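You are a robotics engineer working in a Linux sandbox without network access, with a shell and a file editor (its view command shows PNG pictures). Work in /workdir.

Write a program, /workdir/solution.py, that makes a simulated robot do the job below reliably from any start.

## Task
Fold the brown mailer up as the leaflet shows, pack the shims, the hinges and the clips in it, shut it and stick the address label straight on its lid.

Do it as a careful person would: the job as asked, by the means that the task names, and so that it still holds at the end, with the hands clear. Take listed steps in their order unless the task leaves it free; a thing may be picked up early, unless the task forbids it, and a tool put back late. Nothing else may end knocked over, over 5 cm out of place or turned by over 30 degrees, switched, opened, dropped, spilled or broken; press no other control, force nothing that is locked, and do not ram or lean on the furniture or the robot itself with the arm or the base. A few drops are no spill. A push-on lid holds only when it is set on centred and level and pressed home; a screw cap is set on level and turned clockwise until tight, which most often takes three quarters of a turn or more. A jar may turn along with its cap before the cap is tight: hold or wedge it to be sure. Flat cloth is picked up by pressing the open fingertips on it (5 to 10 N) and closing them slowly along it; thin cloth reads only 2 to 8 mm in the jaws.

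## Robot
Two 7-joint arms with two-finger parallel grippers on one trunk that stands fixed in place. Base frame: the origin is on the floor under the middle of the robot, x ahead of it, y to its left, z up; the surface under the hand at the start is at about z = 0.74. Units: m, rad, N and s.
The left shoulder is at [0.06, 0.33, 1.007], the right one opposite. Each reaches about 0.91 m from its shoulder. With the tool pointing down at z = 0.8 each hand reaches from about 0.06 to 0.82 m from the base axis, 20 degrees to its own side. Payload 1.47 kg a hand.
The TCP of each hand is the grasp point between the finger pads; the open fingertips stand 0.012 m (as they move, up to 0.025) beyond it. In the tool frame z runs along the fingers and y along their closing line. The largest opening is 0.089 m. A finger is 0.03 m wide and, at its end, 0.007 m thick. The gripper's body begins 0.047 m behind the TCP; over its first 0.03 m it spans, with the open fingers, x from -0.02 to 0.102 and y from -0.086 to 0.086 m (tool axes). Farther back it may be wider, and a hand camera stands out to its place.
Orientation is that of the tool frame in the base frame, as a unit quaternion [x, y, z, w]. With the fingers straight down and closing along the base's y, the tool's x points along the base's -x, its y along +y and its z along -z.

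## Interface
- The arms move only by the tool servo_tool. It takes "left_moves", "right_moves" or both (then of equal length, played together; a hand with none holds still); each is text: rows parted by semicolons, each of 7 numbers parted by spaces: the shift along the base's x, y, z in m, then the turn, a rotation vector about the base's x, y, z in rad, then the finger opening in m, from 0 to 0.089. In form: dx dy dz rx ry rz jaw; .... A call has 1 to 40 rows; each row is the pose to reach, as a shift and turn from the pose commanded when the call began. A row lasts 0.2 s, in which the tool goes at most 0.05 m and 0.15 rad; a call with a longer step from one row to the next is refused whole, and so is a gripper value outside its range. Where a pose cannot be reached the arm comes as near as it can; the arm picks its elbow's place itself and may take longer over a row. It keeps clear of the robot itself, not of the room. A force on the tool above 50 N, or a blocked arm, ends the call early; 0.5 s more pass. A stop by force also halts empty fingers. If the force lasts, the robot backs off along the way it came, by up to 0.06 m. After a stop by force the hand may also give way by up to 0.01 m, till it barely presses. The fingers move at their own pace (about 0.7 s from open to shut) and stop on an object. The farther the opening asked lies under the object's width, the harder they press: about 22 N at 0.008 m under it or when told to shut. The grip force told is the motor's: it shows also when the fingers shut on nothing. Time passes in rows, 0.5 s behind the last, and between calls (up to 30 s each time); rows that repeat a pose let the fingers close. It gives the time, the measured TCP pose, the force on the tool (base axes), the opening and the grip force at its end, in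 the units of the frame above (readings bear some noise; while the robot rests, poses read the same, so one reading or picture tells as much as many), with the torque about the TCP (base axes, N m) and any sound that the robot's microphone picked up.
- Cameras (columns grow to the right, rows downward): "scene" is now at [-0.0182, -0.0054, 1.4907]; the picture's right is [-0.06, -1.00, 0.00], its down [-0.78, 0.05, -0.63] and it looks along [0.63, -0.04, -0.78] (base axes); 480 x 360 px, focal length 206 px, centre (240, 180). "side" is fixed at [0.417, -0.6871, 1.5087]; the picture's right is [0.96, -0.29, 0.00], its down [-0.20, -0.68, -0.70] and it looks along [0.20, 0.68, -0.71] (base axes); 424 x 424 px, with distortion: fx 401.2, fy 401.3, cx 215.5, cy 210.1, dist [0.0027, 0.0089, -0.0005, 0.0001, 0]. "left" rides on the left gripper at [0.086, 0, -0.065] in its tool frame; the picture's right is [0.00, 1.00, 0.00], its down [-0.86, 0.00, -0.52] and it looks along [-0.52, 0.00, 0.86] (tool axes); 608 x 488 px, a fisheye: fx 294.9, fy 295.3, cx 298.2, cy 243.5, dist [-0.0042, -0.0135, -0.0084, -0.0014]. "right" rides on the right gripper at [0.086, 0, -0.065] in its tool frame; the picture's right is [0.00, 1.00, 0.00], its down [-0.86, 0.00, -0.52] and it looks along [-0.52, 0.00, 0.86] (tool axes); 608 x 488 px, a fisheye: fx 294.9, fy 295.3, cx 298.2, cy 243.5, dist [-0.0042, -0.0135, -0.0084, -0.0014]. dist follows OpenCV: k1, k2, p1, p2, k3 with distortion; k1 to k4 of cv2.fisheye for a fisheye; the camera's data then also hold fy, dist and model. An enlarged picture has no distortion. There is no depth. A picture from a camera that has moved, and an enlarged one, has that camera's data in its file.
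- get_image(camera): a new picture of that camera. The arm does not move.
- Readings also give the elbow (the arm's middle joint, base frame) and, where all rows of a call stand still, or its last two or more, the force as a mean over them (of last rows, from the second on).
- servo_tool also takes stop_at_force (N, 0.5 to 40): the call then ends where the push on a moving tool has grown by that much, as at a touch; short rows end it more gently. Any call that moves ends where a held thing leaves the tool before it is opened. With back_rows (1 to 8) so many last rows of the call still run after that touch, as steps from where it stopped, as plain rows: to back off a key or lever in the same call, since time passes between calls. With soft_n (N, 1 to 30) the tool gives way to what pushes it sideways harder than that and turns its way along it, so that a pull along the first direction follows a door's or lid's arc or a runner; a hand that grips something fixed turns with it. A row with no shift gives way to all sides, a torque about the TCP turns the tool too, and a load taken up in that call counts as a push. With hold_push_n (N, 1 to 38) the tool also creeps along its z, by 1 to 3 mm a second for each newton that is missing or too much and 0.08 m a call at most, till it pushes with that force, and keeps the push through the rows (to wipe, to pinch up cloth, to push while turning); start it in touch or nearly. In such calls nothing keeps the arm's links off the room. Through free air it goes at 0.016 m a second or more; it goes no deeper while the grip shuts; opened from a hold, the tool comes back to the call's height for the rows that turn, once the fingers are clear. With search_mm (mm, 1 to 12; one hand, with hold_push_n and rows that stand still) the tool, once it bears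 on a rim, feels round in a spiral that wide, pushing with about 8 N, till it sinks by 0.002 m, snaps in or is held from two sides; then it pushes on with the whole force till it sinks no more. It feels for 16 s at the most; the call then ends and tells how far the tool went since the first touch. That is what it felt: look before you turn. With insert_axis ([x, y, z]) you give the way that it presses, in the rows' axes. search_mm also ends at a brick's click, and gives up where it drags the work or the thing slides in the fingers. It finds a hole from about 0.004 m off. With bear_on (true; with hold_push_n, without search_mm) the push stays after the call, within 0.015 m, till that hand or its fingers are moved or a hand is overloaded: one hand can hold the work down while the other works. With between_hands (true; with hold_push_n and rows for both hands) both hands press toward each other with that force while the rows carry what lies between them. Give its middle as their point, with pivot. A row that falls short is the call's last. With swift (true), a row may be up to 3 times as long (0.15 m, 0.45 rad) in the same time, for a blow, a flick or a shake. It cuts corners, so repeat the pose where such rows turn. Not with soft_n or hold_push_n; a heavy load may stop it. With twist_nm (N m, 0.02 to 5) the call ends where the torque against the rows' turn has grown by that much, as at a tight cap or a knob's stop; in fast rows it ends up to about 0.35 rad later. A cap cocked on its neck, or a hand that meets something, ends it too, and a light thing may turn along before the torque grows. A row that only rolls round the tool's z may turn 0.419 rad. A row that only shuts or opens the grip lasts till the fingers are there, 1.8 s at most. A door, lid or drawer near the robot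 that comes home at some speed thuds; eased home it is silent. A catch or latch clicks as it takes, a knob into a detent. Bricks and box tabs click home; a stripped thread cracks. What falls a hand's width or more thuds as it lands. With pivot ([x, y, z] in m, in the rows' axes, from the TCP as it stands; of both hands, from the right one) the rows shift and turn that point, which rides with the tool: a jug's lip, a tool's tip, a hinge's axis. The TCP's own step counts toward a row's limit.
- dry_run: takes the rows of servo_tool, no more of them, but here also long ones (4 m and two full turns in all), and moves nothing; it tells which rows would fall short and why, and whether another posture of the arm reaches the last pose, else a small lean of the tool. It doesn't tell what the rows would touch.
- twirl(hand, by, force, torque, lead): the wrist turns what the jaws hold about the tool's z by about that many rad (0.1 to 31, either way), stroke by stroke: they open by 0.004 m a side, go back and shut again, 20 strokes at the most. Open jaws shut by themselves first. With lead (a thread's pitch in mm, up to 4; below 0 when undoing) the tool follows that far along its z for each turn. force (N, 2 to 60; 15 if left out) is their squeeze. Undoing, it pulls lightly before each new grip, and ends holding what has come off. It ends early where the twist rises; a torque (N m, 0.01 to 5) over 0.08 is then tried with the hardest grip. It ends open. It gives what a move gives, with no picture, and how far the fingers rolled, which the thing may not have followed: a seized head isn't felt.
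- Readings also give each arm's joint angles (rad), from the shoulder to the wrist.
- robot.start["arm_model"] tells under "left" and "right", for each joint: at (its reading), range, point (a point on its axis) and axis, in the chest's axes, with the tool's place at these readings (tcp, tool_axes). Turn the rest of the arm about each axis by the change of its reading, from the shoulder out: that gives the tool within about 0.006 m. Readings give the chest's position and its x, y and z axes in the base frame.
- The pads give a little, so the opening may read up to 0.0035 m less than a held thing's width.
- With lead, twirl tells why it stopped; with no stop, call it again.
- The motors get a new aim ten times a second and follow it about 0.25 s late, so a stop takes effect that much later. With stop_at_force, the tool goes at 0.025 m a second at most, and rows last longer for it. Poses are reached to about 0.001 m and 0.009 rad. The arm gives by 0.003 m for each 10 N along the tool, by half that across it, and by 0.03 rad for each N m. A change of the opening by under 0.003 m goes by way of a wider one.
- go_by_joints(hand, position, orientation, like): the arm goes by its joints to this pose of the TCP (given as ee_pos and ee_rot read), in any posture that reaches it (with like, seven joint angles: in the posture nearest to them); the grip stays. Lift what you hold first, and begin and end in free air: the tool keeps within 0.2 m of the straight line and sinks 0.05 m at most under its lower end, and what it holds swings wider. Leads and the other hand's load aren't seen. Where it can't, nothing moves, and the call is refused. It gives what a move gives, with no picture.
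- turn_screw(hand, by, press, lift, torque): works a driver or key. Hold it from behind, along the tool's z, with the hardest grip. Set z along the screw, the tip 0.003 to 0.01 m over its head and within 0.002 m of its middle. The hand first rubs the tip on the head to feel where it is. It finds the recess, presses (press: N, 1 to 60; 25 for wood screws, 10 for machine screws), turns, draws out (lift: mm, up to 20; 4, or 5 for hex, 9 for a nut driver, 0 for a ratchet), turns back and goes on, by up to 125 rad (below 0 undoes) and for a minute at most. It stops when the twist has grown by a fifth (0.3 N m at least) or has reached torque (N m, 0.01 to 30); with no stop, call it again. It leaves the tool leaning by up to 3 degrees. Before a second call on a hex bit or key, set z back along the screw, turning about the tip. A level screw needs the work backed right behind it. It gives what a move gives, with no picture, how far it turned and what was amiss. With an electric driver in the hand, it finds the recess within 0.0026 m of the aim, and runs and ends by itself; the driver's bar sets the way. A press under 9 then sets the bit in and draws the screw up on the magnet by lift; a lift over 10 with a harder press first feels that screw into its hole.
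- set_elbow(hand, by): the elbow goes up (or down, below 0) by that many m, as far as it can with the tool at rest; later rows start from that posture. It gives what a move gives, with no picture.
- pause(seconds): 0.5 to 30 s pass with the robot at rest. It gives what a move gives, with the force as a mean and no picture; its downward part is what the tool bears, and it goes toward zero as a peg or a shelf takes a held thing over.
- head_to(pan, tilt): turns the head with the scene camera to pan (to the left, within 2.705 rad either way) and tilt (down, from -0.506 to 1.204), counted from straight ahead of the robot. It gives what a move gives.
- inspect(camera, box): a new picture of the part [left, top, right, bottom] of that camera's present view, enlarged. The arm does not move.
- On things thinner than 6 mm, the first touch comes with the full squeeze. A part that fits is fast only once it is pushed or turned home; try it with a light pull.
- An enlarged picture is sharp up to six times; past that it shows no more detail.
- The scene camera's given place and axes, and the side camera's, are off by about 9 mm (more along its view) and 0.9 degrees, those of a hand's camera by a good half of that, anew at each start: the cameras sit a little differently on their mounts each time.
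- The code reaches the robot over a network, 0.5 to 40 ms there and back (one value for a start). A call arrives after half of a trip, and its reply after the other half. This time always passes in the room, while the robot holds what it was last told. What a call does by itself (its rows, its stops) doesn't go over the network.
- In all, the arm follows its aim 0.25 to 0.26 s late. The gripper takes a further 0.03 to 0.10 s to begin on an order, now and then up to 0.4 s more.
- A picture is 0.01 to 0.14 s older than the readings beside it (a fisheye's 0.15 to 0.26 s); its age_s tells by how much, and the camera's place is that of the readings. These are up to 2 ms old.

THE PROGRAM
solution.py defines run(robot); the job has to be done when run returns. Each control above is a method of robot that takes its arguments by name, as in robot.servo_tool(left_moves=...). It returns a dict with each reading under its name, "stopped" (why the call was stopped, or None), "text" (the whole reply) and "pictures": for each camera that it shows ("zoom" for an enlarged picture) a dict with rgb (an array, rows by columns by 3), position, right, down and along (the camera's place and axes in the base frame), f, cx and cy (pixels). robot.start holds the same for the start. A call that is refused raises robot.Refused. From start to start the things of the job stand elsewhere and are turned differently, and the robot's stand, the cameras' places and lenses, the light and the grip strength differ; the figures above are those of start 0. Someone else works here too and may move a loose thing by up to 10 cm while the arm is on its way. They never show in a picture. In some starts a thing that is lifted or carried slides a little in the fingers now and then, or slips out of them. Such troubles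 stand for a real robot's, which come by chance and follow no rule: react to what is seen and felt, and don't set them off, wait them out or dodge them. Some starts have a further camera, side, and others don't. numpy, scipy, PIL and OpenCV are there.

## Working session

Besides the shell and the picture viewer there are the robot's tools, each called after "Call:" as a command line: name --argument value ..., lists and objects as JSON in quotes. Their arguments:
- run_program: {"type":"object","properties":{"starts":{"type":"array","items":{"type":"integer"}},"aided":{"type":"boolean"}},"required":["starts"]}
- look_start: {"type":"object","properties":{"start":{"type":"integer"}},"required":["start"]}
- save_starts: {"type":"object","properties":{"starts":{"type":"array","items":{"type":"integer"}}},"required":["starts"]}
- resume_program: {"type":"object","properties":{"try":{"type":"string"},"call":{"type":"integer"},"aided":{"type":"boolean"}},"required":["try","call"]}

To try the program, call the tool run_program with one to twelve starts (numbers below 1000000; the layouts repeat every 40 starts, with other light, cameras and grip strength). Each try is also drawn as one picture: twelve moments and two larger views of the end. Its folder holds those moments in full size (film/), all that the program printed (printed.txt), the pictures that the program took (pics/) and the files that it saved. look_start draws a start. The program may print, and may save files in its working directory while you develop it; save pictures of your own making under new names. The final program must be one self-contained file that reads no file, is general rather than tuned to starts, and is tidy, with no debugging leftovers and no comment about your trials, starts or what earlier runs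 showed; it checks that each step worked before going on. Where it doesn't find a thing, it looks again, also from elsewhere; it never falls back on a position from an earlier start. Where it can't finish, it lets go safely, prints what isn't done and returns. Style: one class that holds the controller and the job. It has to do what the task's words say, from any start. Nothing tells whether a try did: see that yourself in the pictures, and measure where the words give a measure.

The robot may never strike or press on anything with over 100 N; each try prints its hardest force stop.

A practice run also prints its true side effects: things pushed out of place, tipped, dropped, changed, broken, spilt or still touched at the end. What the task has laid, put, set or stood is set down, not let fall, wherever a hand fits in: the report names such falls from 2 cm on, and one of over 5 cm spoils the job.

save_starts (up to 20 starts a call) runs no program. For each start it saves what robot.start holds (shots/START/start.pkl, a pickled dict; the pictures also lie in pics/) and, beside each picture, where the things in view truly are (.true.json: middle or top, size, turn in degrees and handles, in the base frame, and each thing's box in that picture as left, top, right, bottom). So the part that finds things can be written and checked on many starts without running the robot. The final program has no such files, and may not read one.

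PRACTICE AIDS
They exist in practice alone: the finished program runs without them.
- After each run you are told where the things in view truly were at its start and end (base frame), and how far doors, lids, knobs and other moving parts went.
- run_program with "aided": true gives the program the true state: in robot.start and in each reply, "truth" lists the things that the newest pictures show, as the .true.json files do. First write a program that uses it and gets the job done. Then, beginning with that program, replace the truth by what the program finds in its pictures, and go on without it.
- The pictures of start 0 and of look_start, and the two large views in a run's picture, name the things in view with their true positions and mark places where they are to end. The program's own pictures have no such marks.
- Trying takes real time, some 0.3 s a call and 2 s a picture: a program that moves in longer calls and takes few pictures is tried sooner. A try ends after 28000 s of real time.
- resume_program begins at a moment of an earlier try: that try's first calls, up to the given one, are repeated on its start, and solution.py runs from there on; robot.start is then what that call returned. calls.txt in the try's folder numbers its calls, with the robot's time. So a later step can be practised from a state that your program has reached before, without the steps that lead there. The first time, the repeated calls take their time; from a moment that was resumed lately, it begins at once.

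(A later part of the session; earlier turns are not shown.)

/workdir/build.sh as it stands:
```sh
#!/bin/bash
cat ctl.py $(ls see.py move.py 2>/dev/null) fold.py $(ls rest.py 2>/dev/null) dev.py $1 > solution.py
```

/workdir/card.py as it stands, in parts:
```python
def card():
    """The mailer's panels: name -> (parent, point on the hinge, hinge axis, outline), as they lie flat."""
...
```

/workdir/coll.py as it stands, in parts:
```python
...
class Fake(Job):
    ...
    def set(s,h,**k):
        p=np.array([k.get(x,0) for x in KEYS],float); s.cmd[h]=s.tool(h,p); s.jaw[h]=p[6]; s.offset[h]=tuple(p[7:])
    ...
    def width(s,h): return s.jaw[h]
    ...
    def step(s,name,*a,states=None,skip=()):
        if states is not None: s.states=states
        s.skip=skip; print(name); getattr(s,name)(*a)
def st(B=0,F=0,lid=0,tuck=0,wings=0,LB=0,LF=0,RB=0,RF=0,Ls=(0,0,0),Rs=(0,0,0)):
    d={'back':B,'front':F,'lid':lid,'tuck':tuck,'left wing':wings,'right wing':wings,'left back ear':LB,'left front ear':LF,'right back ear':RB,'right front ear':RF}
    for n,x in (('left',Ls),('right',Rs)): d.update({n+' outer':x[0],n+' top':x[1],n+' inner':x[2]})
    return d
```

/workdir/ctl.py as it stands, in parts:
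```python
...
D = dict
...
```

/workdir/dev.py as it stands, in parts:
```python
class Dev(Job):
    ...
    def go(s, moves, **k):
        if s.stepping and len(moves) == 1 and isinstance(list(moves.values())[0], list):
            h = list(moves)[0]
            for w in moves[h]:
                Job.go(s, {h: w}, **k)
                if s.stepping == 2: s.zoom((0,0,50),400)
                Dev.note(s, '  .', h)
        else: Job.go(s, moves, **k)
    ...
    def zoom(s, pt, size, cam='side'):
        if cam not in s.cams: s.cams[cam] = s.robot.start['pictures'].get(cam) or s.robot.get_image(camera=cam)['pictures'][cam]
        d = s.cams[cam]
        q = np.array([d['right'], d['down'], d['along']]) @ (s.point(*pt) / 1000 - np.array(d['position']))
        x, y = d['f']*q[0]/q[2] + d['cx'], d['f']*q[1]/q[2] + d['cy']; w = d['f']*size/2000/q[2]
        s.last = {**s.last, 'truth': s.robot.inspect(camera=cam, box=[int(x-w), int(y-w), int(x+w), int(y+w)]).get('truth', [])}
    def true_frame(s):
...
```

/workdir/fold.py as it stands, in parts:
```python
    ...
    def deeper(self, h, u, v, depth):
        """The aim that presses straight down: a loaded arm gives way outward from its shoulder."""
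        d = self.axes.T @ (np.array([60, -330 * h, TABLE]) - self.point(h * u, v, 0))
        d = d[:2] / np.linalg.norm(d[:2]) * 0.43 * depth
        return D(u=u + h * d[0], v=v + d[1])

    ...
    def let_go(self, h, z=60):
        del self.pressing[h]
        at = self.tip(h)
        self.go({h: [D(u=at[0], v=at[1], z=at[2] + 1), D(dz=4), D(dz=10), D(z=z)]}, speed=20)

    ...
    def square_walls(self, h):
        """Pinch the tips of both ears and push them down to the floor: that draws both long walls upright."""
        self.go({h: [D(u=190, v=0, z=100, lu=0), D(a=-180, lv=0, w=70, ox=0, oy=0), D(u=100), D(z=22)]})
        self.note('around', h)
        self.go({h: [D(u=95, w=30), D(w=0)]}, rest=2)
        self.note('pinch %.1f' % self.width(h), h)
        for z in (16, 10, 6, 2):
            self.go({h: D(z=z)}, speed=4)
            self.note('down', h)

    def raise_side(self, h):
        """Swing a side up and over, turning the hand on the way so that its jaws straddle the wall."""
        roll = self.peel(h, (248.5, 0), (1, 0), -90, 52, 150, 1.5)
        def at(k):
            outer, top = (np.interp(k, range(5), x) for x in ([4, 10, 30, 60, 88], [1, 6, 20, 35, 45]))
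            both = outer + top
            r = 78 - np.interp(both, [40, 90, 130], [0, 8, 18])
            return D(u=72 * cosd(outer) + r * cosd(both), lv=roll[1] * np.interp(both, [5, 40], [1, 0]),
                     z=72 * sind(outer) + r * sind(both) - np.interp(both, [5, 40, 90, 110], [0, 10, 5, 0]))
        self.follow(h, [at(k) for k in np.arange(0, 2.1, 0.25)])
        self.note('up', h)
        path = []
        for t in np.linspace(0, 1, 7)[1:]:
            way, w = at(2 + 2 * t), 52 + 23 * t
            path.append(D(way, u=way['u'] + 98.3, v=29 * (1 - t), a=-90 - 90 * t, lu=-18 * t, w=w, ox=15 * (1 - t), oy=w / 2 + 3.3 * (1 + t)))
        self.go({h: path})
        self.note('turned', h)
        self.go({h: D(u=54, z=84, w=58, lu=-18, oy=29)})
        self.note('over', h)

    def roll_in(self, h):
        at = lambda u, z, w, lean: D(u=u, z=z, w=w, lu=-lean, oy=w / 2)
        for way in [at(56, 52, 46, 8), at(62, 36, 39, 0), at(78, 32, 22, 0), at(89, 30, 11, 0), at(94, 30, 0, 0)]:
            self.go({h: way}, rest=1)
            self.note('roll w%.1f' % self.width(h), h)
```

```bash
cd /workdir
python3 - <<'EOF'
s=open('fold.py').read()
s=s.replace("D(a=-180, lv=0, w=70, ox=0, oy=0), D(u=100), D(z=22)]","D(a=-180, lv=6, w=50, ox=0, oy=0), D(u=100), D(z=20)]")
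s=s.replace("v=29 * (1 - t), a=-90 - 90 * t, lu=-18 * t, w=w,","v=29 * (1 - t), a=-90 - 90 * t, lu=-18 * t, lv=7 * t, w=w,")
open('fold.py','w').write(s)
EOF
cat > tmp/c1.py <<'EOF'
exec(open('coll.py').read())
s=Fake(); s.set(L,u=203,z=5,a=-90,lu=-10,w=89)
E=dict(LB=86,LF=86,RB=86,RF=86)
s.step('raise_side',R,states=[st(B=b,F=f,**E) for b,f in ((75,75),(88,88))],skip=['!right inner','!right outer','!right top'])
s.go({L:D(z=100)})
s.step('square_walls',L,states=[st(B=b,F=f,Rs=(88,70,20),**E) for b,f in ((75,75),(90,90))],skip=['ear','inner'])
s.step('roll_in',R,states=[st(B=90,F=90,Rs=(90,90,90),**E)],skip=['ear','inner'])
EOF
python3 tmp/c1.py
cat > e2.py <<'EOF'
def run(robot):
    s=Dev(robot); s.true_frame(); s.pressing[L]=[D(s.deeper(L,203,0,d),z=5.6-d) for d in (0,2,15)]
    n=s.note
    def note(t,h=None):
        if t not in ('touch','hard','press','yaw'): s.zoom((0,0,50),330)
        n(t,h)
    s.note=note
    s.go({R:D(u=270,v=0,z=80,a=-120,lu=0)})
    s.raise_side(R); s.let_go(L,100); s.square_walls(L); s.roll_in(R)
EOF
./build.sh e2.py; tail -1 runs/046_start0/calls.txt
```

```text
raise_side
square_walls
   l link- left wing #1:0 [190, 0, 100, -120, 0, 2] .. [190, 0, 100]
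   l link+ left front ear #0:4 #1:4 [95, 0, 20, -180, 0, 6] .. [95, 0, 20]
   l link+ left front ear #0:4 #1:3 [95, 0, 16, -180, 0, 6] .. [95, 0, 16]
   l link+ left front ear #0:3 #1:2 [95, 0, 13, -180, 0, 6] .. [95, 0, 10]
   l link+ left back ear #1:3 [95, 0, 13, -180, 0, 6] .. [95, 0, 10]
   l link+ left front ear #0:2 #1:2 [95, 0, 6, -180, 0, 6] .. [95, 0, 6]
   l link+ left back ear #1:2 [95, 0, 6, -180, 0, 6] .. [95, 0, 6]
   l body left front ear #0:4 #1:4 [95, 0, 6, -180, 0, 6] .. [95, 0, 6]
   l finger+ base #0:5 #1:5 [95, 0, 6, -180, 0, 6] .. [95, 0, 6]
   l finger+ left outer #0:5 #1:5 [95, 0, 6, -180, 0, 6] .. [95, 0, 6]
   l finger- base #0:5 #1:5 [95, 0, 6, -180, 0, 6] .. [95, 0, 6]
   l finger+ base #0:4 #1:4 [95, 0, 2, -180, 0, 6] .. [95, 0, 2]
   l finger+ left outer #0:4 #1:4 [95, 0, 2, -180, 0, 6] .. [95, 0, 2]
   l link+ left front ear #0:2 #1:2 [95, 0, 2, -180, 0, 6] .. [95, 0, 2]
   l link+ left back ear #1:2 [95, 0, 2, -180, 0, 6] .. [95, 0, 2]
   l finger- base #0:4 #1:4 [95, 0, 2, -180, 0, 6] .. [95, 0, 2]
   l body left front ear #0:0 #1:0 [95, 0, 2, -180, 0, 6] .. [95, 0, 2]
roll_in
   r finger- right outer #0:5 [56, 0, 52, -180, -8, 7] .. [56, 0, 52]
   r finger- right outer #0:5 [62, 0, 36, -180, 0, 7] .. [62, 0, 36]
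   r finger- right outer #0:4 [78, 0, 32, -180, 0, 7] .. [78, 0, 32]
   r finger- right top #0:5 [78, 0, 32, -180, 0, 7] .. [78, 0, 32]
   r finger- right outer #0:4 [89, 0, 30, -180, 0, 7] .. [89, 0, 30]
   r finger- right top #0:5 [89, 0, 30, -180, 0, 7] .. [89, 0, 30]
   r finger+ right top #0:6 [89, 0, 30, -180, 0, 7] .. [89, 0, 30]
   r finger+ right top #0:4 [94, 0, 30, -180, 0, 7] .. [94, 0, 30]
   r finger- right outer #0:4 [94, 0, 30, -180, 0, 7] .. [94, 0, 30]
   r finger- right top #0:4 [94, 0, 30, -180, 0, 7] .. [94, 0, 30]
   r link- right outer #0:2 [94, 0, 30, -180, 0, 7] .. [94, 0, 30]
   r link+ right inner #0:3 [94, 0, 30, -180, 0, 7] .. [94, 0, 30]
   r link- right top #0:3 [94, 0, 30, -180, 0, 7] .. [94, 0, 30]
   r link+ right top #0:5 [94, 0, 30, -180, 0, 7] .. [94, 0, 30]
86 162.7 s inspect
```

```bash
cd /workdir && python3 - <<'EOF'
s=open('fold.py').read()
s=s.replace("[D(u=190, v=0, z=100, lu=0), D(a=-180, lv=6, w=50, ox=0, oy=0), D(u=100), D(z=20)]","[D(u=205, v=-10, z=100, lu=0, w=40, ox=0, oy=0), D(a=-180, lv=6), D(u=100, v=0), D(z=23)]")
s=s.replace("for z in (16, 10, 6, 2):","for z in (15, 10, 6):")
open('fold.py','w').write(s)
EOF
./build.sh e2.py
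```

```text
(no output)
```

Call:
resume_program --try "046_start0" --call 86 --aided true

```text
start 0: the program ran to its end; ended at 194 s after 34 calls; force stops 0; side effects: parcel left front ear is still touched; parcel left back ear is still touched; parcel right side is still touched; parcel right inner is still touched; picture: runs/047_start0/film.png
truly, at the start (base frame, m): brown mailer middle [0.518, -0.03, 0.741], turned -86.0 degrees; shims middle [0.638, 0.327, 0.748], turned 102.0 degrees; brown mailer inside top [0.522, -0.029, 0.743], turned -86.0 degrees; hinges middle [0.754, 0.154, 0.748], turned -61.0 degrees; clips middle [0.505, 0.257, 0.748], turned -161.0 degrees; address label middle [0.646, -0.402, 0.815], turned -117.0 degrees; brown mailer left inner wall middle [0.501, 0.182, 0.741], turned to 0.0 degrees (shut 90.0, open 0.0); brown mailer left wall top middle [0.504, 0.144, 0.741], turned to 0.0 degrees (shut 90.0, open 0.0); brown mailer left outer wall middle [0.507, 0.104, 0.741], turned to -0.0 degrees (shut 90.0, open 0.0); brown mailer left front ear middle [0.419, 0.083, 0.741], turned to -0.0 degrees (shut 90.0, open 0.0); brown mailer right front ear middle [0.437, -0.156, 0.741], turned to -0.0 degrees (shut 90.0, open 0.0); brown mailer left back ear middle [0.598, 0.096, 0.741], turned to 0.0 degrees (shut 90.0, open 0.0); brown mailer right outer wall middle [0.528, -0.164, 0.741], turned to -0.0 degrees (shut 90.0, open 0.0); brown mailer right wall top middle [0.531, -0.203, 0.741], turned to 0.0 degrees (shut 90.0, open 0.0); brown mailer front wall middle [0.427, -0.037, 0.741], turned to 0.0 degrees (shut 90.0, open 0.0); brown mailer right inner wall middle [0.534, -0.242, 0.741], turned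 to 0.0 degrees (shut 90.0, open 0.0)
truly, at the end (base frame, m): brown mailer middle [0.493, 0.025, 0.741], turned -91.0 degrees; shims middle [0.619, 0.471, 0.748], turned 180.0 degrees; brown mailer inside top [0.497, 0.025, 0.743], turned -91.0 degrees; hinges middle [0.638, 0.371, 0.748], turned 0.0 degrees; clips middle [0.47, 0.47, 0.748], turned -178.0 degrees; address label middle [0.646, -0.402, 0.815], turned -117.0 degrees; brown mailer right wall top middle [0.49, -0.07, 0.813], turned to 97.1 degrees (shut 90.0, open 0.0); brown mailer right inner wall middle [0.491, -0.056, 0.779], turned to 65.4 degrees (shut 90.0, open 0.0); brown mailer right outer wall middle [0.49, -0.073, 0.778], turned to 89.2 degrees (shut 90.0, open 0.0); brown mailer left back ear middle [0.525, 0.12, 0.776], turned to 89.9 degrees (shut 90.0, open 0.0); brown mailer left front ear middle [0.463, 0.121, 0.777], turned to 89.8 degrees (shut 90.0, open 0.0); brown mailer right front ear middle [0.458, -0.069, 0.777], turned to 89.4 degrees (shut 90.0, open 0.0); brown mailer right back ear middle [0.52, -0.07, 0.776], turned to 89.5 degrees (shut 90.0, open 0.0); brown mailer left outer wall middle [0.496, 0.16, 0.742], turned to 0.0 degrees (shut 90.0, open 0.0); brown mailer left wall top middle [0.497, 0.199, 0.742], turned to -0.2 degrees (shut 90.0, open 0.0); brown mailer right lid wing middle [0.543, -0.09, 0.867], turned to -1.5 degrees (shut 90.0, open 0.0)
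truly, parts that move: brown mailer left inner wall turns from 90 (shut) to 0 (open) degrees: 0 at the start, -0.1 to 0.6 on the way, 0.2 at the end; brown mailer left wall top turns from 90 (shut) to 0 (open) degrees: 0 at the start, -0.6 to 0.1 on the way, -0.2 at the end; brown mailer left outer wall turns from 90 (shut) to 0 (open) degrees: -0 at the start, -0 to -0 on the way, 0 at the end; brown mailer left front ear turns from 90 (shut) to 0 (open) degrees: -0 at the start, -11.8 to 168.9 on the way, 89.8 at the end; brown mailer right front ear turns from 90 (shut) to 0 (open) degrees: -0 at the start, -27.8 to 167.8 on the way, 89.4 at the end; brown mailer left back ear turns from 90 (shut) to 0 (open) degrees: 0 at the start, -12 to 167.8 on the way, 89.9 at the end; brown mailer right outer wall turns from 90 (shut) to 0 (open) degrees: -0 at the start, -0 to 91.2 on the way, 89.2 at the end; brown mailer right wall top turns from 90 (shut) to 0 (open) degrees: 0 at the start, -0.6 to 98.8 on the way, 97.1 at the end
touch t168 r 250.0 -29.8 0.3 -86 0 -0 F[4, -2, 2] J[-0.5, 0.6, -0.9] b(-0,0 y0 t0) LBE=85 LFE=86 RBE=86
yaw t171 r 249.7 -29.5 11.4 -91 0 -9 F[5, -1, 0] J[-0.4, 0.8, -1.0] b(-0,0 y0 t0) LBE=85 LFE=86 RBE=86
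up t173 r 209.8 -29.5 86.2 -91 0 -0 F[1, 0, 0] J[-0.2, 0.8, -1.1] b(-0,0 y0 t0) Rin=15 Rto=21 LBE=85 LFE=86 Rou=23 RBE=86
turned t176 r 59.1 -0.3 115.0 -180 -18 7 F[1, 2, 1] J[-0.2, 0.4, -2.6] b(-0,0 y0 t0) Rin=14 Rto=31 Rou=91 RFE=94 RBE=96 LBE=84
over t177 r 53.6 0.3 84.7 -180 -18 7 F[1, 1, 2] J[-0.3, 0.4, -2.5] b(-0,0 y0 t0) Rto=62 Rin=19 Rou=91 RFE=96 RBE=93 LBE=84
around t183 l 98.4 1.5 22.7 -180 0 6 F[-1, 0, -1] J[-0.7, 0.6, -2.2] b(-2,-1 y0 t0) Rto=68 Rin=15 LBE=84 LFE=85 Rou=90 RFE=94 RBE=90
pinch 3.5 t185 l 96.8 1.0 23.3 -180 0 6 F[1, 0, 0] J[-0.7, 0.6, -2.2] b(-2,-1 y0 t0) Rto=68 Rin=15 LBE=91 LFE=90 Rou=90 RFE=94 RBE=90
down t186 l 94.8 1.6 21.7 -180 0 6 F[1, -4, 15] J[-0.7, 0.6, -2.2] b(-2,-1 y0 t0) Rto=68 Rin=14 LBE=93 LFE=92 Rou=90 RFE=93 RBE=89
down t187 l 95.1 1.4 14.1 -180 0 6 F[2, -4, 10] J[-0.8, 0.6, -2.2] b(-0,-1 y0 t0) Rto=68 LBE=91 LFE=91 Rin=14 Rou=90 RFE=90 RBE=90
down t188 l 94.8 1.5 13.3 -180 0 6 F[2, -4, 15] J[-0.8, 0.6, -2.2] b(-0,-1 y0 t0) Rto=68 LBE=91 LFE=91 Rin=14 Rou=90 RFE=90 RBE=90
roll w46.1 t189 r 54.6 0.7 52.7 -180 -8 7 F[0, 0, 1] J[-0.5, 0.5, -2.2] b(-0,-1 y0 t0) Rto=99 Rin=22 LBE=91 LFE=91 Rou=90 RFE=90 RBE=90
roll w42.5 t190 r 62.3 0.5 36.0 -180 0 7 F[-1, 0, 1] J[-0.7, 0.7, -2.0] b(-0,-1 y0 t0) Rto=99 Rin=44 Rou=90 LBE=91 LFE=91 RFE=90 RBE=90
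roll w23.6 t192 r 76.2 0.9 33.4 -180 0 7 F[-2, 0, 4] J[-0.7, 0.7, -2.0] b(-0,-1 y0 t0) Rto=99 Rin=62 Rou=90 LBE=91 LFE=91 RFE=90 RBE=90
roll w22.4 t193 r 85.1 1.5 33.3 -180 -1 7 F[-3, 0, 6] J[-0.7, 0.7, -2.0] b(2,0 y0 t0) Rto=97 Rin=65 Rou=89 LBE=90 LFE=90 RFE=89 RBE=90
roll w22.1 t194 r 90.6 1.6 33.2 -180 -1 7 F[-2, -3, 10] J[-0.8, 0.7, -2.0] b(2,0 y0 t0) Rto=97 Rin=65 Rou=89 LBE=90 LFE=90 RFE=89 RBE=90
```

```bash
cd /workdir && grep -n "" runs/047_start0/calls.txt | tail -14 | tr '\n' ';'; cat > e2.py <<'EOF'
def run(robot):
    s=Dev(robot); s.true_frame(); h=R
    at = lambda u, z, w, lean: D(u=u, v=0, z=z, w=w, lu=-lean, oy=w / 2)
    for way in [at(64, 27, 36, 0), at(72, 28, 28, 0), at(80, 31, 20, 0), at(86, 36, 12, 0), at(94, 40, 0, 0), at(94,36,0,0)]:
        s.go({h: way}, rest=1); s.zoom((0,0,50),330)
        s.note('roll w%.1f' % s.width(h), h)
EOF
./build.sh e2.py
```

```text
107:107 187.2 s servo_tool;108:108 187.2 s inspect;109:109 187.9 s servo_tool;110:110 187.9 s inspect;111:111 189.0 s servo_tool;112:112 189.0 s inspect;113:113 190.4 s servo_tool;114:114 190.4 s inspect;115:115 191.9 s servo_tool;116:116 191.9 s inspect;117:117 192.8 s servo_tool;118:118 192.8 s inspect;119:119 193.8 s servo_tool;120:120 193.8 s inspect;
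```

Call:
resume_program --try "047_start0" --call 114 --aided true

```text
start 0: the program ran to its end; ended at 196 s after 13 calls; force stops 0; side effects: parcel left front ear is still touched; parcel left back ear is still touched; parcel right side is still touched; parcel right inner is still touched; picture: runs/048_start0/film.png
truly, at the start (base frame, m): brown mailer middle [0.518, -0.03, 0.741], turned -86.0 degrees; shims middle [0.638, 0.327, 0.748], turned 102.0 degrees; brown mailer inside top [0.522, -0.029, 0.743], turned -86.0 degrees; hinges middle [0.754, 0.154, 0.748], turned -61.0 degrees; clips middle [0.505, 0.257, 0.748], turned -161.0 degrees; address label middle [0.646, -0.402, 0.815], turned -117.0 degrees; brown mailer left inner wall middle [0.501, 0.182, 0.741], turned to 0.0 degrees (shut 90.0, open 0.0); brown mailer left wall top middle [0.504, 0.144, 0.741], turned to 0.0 degrees (shut 90.0, open 0.0); brown mailer left outer wall middle [0.507, 0.104, 0.741], turned to -0.0 degrees (shut 90.0, open 0.0); brown mailer left front ear middle [0.419, 0.083, 0.741], turned to -0.0 degrees (shut 90.0, open 0.0); brown mailer right front ear middle [0.437, -0.156, 0.741], turned to -0.0 degrees (shut 90.0, open 0.0); brown mailer left back ear middle [0.598, 0.096, 0.741], turned to 0.0 degrees (shut 90.0, open 0.0); brown mailer right outer wall middle [0.528, -0.164, 0.741], turned to -0.0 degrees (shut 90.0, open 0.0); brown mailer right wall top middle [0.531, -0.203, 0.741], turned to 0.0 degrees (shut 90.0, open 0.0); brown mailer front wall middle [0.427, -0.037, 0.741], turned to 0.0 degrees (shut 90.0, open 0.0); brown mailer right inner wall middle [0.534, -0.242, 0.741], turned to 0.0 degrees (shut 90.0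, open 0.0)
truly, at the end (base frame, m): brown mailer middle [0.493, 0.023, 0.744], turned -92.0 degrees; shims middle [0.619, 0.471, 0.748], turned 180.0 degrees; brown mailer inside top [0.497, 0.023, 0.746], turned -92.0 degrees; hinges middle [0.638, 0.371, 0.748], turned 0.0 degrees; clips middle [0.47, 0.47, 0.748], turned -178.0 degrees; address label middle [0.646, -0.402, 0.815], turned -117.0 degrees; brown mailer right inner wall middle [0.491, -0.06, 0.785], turned to 82.8 degrees (shut 90.0, open 0.0); brown mailer right outer wall middle [0.491, -0.075, 0.784], turned to 89.2 degrees (shut 90.0, open 0.0); brown mailer right wall top middle [0.491, -0.071, 0.82], turned to 84.4 degrees (shut 90.0, open 0.0); brown mailer left back ear middle [0.526, 0.118, 0.776], turned to 89.1 degrees (shut 90.0, open 0.0); brown mailer left front ear middle [0.465, 0.12, 0.777], turned to 89.0 degrees (shut 90.0, open 0.0); brown mailer right front ear middle [0.459, -0.07, 0.783], turned to 89.4 degrees (shut 90.0, open 0.0); brown mailer left outer wall middle [0.497, 0.157, 0.742], turned to 2.2 degrees (shut 90.0, open 0.0); brown mailer left wall top middle [0.499, 0.196, 0.742], turned to -0.2 degrees (shut 90.0, open 0.0); brown mailer right lid wing middle [0.543, -0.089, 0.873], turned to -1.5 degrees (shut 90.0, open 0.0); brown mailer left lid wing middle [0.55, 0.138, 0.866], turned to -1.0 degrees (shut 90.0, open 0.0)
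truly, parts that move: brown mailer left inner wall turns from 90 (shut) to 0 (open) degrees: 0 at the start, 0 to 0.6 on the way, 0.2 at the end; brown mailer left wall top turns from 90 (shut) to 0 (open) degrees: 0 at the start, -0.6 to 0 on the way, -0.2 at the end; brown mailer left outer wall turns from 90 (shut) to 0 (open) degrees: -0 at the start, -0 to 2.7 on the way, 2.2 at the end; brown mailer left front ear turns from 90 (shut) to 0 (open) degrees: -0 at the start, -0 to 92.8 on the way, 89 at the end; brown mailer right front ear turns from 90 (shut) to 0 (open) degrees: -0 at the start, -0 to 96.4 on the way, 89.4 at the end; brown mailer left back ear turns from 90 (shut) to 0 (open) degrees: 0 at the start, 0 to 93 on the way, 89.1 at the end; brown mailer right outer wall turns from 90 (shut) to 0 (open) degrees: -0 at the start, -0 to 91.2 on the way, 89.2 at the end; brown mailer right wall top turns from 90 (shut) to 0 (open) degrees: 0 at the start, -0.1 to 99 on the way, 84.4 at the end
roll w35.7 t192 r 64.2 0.6 27.2 -181 -0 7 F[-1, 0, 2] J[-0.7, 0.7, -2.0] b(0,0 y0 t0) Rin=52 Rou=90 Rto=99 LBE=91 LFE=91 RFE=90 RBE=90
roll w28.3 t193 r 71.3 0.0 28.1 -181 -0 7 F[-2, 1, -1] J[-0.8, 0.7, -2.0] b(0,0 y0 t0) Rin=58 Rou=90 Rto=99 LBE=91 LFE=91 RFE=90 RBE=90
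roll w24.1 t194 r 79.5 0.3 30.9 -181 -0 7 F[-3, 0, -2] J[-0.8, 0.7, -2.0] b(1,0 y0 t1) Rin=65 Rou=89 Rto=97 LBE=90 LFE=90 RFE=89 RBE=90
roll w21.6 t195 r 85.7 0.9 34.8 -180 -1 7 F[-4, 1, -2] J[-0.8, 0.7, -2.0] b(3,0 y0 t2) Rin=76 Rou=89 Rto=89 LBE=90 LFE=90 RFE=89 RBE=90
roll w20.0 t196 r 93.2 0.4 37.9 -180 -1 7 F[-4, 2, -4] J[-0.8, 0.7, -2.0] b(4,0 y0 t3) Rin=82 Rou=89 Rto=85 LBE=89 LFE=89 RFE=89 RBE=90 Lou=3
roll w20.0 t196 r 93.8 0.6 35.2 -180 -1 7 F[-2, 1, -1] J[-0.8, 0.7, -2.0] b(4,0 y0 t2) Rin=83 Rou=89 Rto=84 LBE=89 LFE=89 RFE=89 RBE=90
```

```bash
cd /workdir && ls && cat build.sh && cat ctl.py
```

```text
build.sh
card.py
coll.py
ctl.py
dev.py
e1.py
e2.py
fold.py
last.sh
lay.py
lib.py
lib_old.py
mont.py
pics
runs
shots
solution.py
start0
steps.py
tmp
vis.py
#!/bin/bash
cat ctl.py $(ls see.py move.py 2>/dev/null) fold.py $(ls rest.py 2>/dev/null) dev.py $1 > solution.py
import re

import cv2
import numpy as np
from scipy.spatial.transform import Rotation as Rot

L, R = -1, 1
NAME = {L: 'left', R: 'right'}
TABLE = 740.0
KEYS = ('u', 'v', 'z', 'a', 'lu', 'lv', 'w', 'ox', 'oy')
D = dict


def sind(a):
    return np.sin(np.radians(a))


def cosd(a):
    return np.cos(np.radians(a))


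def turned(x=0, y=0, z=0):
    """Rotation matrix of a rotation vector in degrees."""
    return Rot.from_rotvec(np.radians([x, y, z])).as_matrix()


def between(a, b):
    """Rotation vector (rad) that takes orientation a to b."""
    return Rot.from_matrix(b @ a.T).as_rotvec()


def wrap(a, low=-180, span=360):
    return (a - low) % span + low


def steps(a, b, size):
    return np.linspace(a, b, int(np.ceil(abs(b - a) / size)) + 1)


def tip_length(w):
    """How far the fingertips stand beyond the TCP at opening w."""
    return np.sqrt(55 ** 2 - (w / 2 - 9) ** 2) - 30


class Trouble(Exception):
    """A step did not work."""


class Job:
    def __init__(self, robot):
        self.robot = robot
        self.last = robot.start
        self.cmd = {h: self.pose(h) for h in NAME}
        self.jaw = {h: float(np.clip(self.width(h), 0, 89)) for h in NAME}
        self.offset = {h: (0, 0) for h in NAME}
        self.pressing = {}
        self.frame((0, 0, -90))

    # ------------------------------------------------------------ controller

    def pose(self, h):
        return (1000 * np.array(self.last[NAME[h] + '_ee_pos']),
                Rot.from_quat(self.last[NAME[h] + '_ee_rot']).as_matrix())

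    def width(self, h):
        return 1000 * self.last[NAME[h] + '_gripper_width']

    def force(self, h):
        """Force on the tool in the hand's own u, v, z."""
        f = self.last.get(NAME[h] + '_mean force', self.last[NAME[h] + '_ft_force'])
        return self.axes.T @ np.array(f) * [h, 1, 1]

    def frame(self, place):
        """Count waypoints from this (x, y, yaw) on the table."""
        self.place = np.array(place, float)
        self.origin = np.array([place[0], place[1], TABLE])
        self.axes = turned(z=place[2])

    def point(self, u, v, z):
        return self.origin + self.axes @ [u, v, z]

    def tool(self, h, p):
        u, v, z, a, lu, lv, w, ox, oy = p
        rot = self.axes @ turned(lv, -h * lu) @ turned(z=-90 - h * a) @ np.diag([-1., 1, -1])
        return self.point(h * u, v, z) - rot @ [ox, h * oy, tip_length(w)], rot

    def waypoint(self, h, pose, w, offset):
        """The inverse of tool."""
        rot = self.axes.T @ pose[1]
        axis = np.cross([0, 0, -1], rot[:, 2])
        size = np.linalg.norm(axis)
        lean = np.degrees(axis / max(size, 1e-9) * np.arctan2(size, -rot[2, 2]))
        x = turned(*-lean) @ rot[:, 0]
        a = wrap(np.degrees(np.arctan2(h * x[0], x[1])), -205 + h * wrap(self.place[2] + 90))
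        q = self.axes.T @ (pose[0] - self.origin) + rot @ [offset[0], h * offset[1], tip_length(w)]
        return np.array([h * q[0], q[1], q[2], a, -h * lean[1], lean[0], w, *offset])

    def tip(self, h):
        return self.waypoint(h, self.pose(h), self.width(h), self.offset[h])

    def legs(self, h, ways):
        now, out = self.waypoint(h, self.cmd[h], self.jaw[h], self.offset[h]), []
        for way in ways:
            a = now.copy()
            a[7:] = way.get('ox', now[7]), way.get('oy', now[8])
            a[:3] = self.waypoint(h, self.tool(h, now), now[6], a[7:])[:3]
            now = np.array([way.get(k, a[i]) + way.get('d' + k, 0) for i, k in enumerate(KEYS)], float)
            out.append((a, now))
        self.offset[h] = tuple(now[7:])
        return out

    def go(self, moves, speed=45, turn=8, rest=0, **options):
        """Run each hand through its waypoints, at so many mm and degrees a row at most."""
        moves = {h: [m] if isinstance(m, dict) else list(m) for h, m in moves.items()}
        count = max(map(len, moves.values()))
        legs = {h: self.legs(h, m + [{}] * (count - len(m))) for h, m in moves.items()}
        rows, jaw = {h: [] for h in legs}, dict(self.jaw)
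        for k in range(count):
            n = 1
            for h in legs:
                a, b = legs[h][k]
                poses = [self.tool(h, a + (b - a) * t) for t in np.linspace(0, 1, 9)]
                for p, q in zip(poses, poses[1:]):
                    n = max(n, 8 * np.linalg.norm(q[0] - p[0]) / speed,
                            8 * np.degrees(np.linalg.norm(between(p[1], q[1]))) / turn)
            n = int(np.ceil(n - 1e-3))
            for h in legs:
                a, b = legs[h][k]
                for i in range(1, n + 1):
                    p = a + (b - a) * i / n
                    if i == n or min(abs(p[6] - jaw[h]), abs(p[6] - b[6])) >= 3.2:
                        jaw[h] = p[6]
                    rows[h].append((*self.tool(h, p), jaw[h]))
        return self.play({h: r + r[-1:] * rest for h, r in rows.items()}, **options)

    def play(self, rows, **options):
        """Send absolute rows (position, orientation, opening) to the servo."""
        while any(rows.values()):
            gap = int(max(max(np.linalg.norm(r[0][0] - self.cmd[h][0]) / 48,
                              np.linalg.norm(between(self.cmd[h][1], r[0][1])) / 0.146) for h, r in rows.items()))
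            for h, r in rows.items():
                p, rot = self.cmd[h]
                turn = np.degrees(between(rot, r[0][1]))
                r[:0] = [(p + (r[0][0] - p) * t, turned(*turn * t) @ rot, r[0][2])
                         for t in np.arange(1, gap + 1) / (gap + 1)]
            n = 0
            while n < 40 and all(n < len(r) and np.linalg.norm(between(self.cmd[h][1], r[n][1])) < 2.9
                                 for h, r in rows.items()):
                n += 1
            text = {NAME[h] + '_moves': '; '.join(
                ' '.join('%.5f' % x for x in [*(p - self.cmd[h][0]) / 1000, *between(self.cmd[h][1], rot), w / 1000])
                for p, rot, w in r[:n]) for h, r in rows.items()}
            self.last = self.robot.servo_tool(**text, **options)
            why = self.last['stopped'] or ''
            short = [line for line in self.last['text'].split('\n') if 'out of reach' in line]
            if why:
                row = re.search(r'row (\d+)', why)
                n = min(n, int(row.group(1))) if row else n
            self.heard(why, short)
            for h, r in rows.items():
                free = np.linalg.norm(self.force(h)) < 1.8 and n == len(r)
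                self.cmd[h] = self.pose(h) if why or short or free else r[n - 1][:2]
                self.jaw[h] = r[n - 1][2]
            holder = [h for h in self.pressing if h not in rows and NAME[h] + ' hand' in why]
            if holder:
                self.press_again(holder[0])
            elif short or why and 'held thing' not in why:
                raise Trouble('a move was cut short: ' + (why or short[0]))
            rows = {h: r[n - bool(why):] for h, r in rows.items()}

    def heard(self, why, short):
        pass

    def home(self):
        quat = Rot.from_matrix(np.diag([1., -1, -1])).as_quat().tolist()
        for h in NAME:
            self.last = self.robot.go_by_joints(hand=NAME[h], position=[0.42, -h * 0.25, 1.0], orientation=quat,
                                                like=[0.6, 0, -0.3, 2.1, 0, 1.1, 0.4])
            self.cmd[h] = self.pose(h)
```

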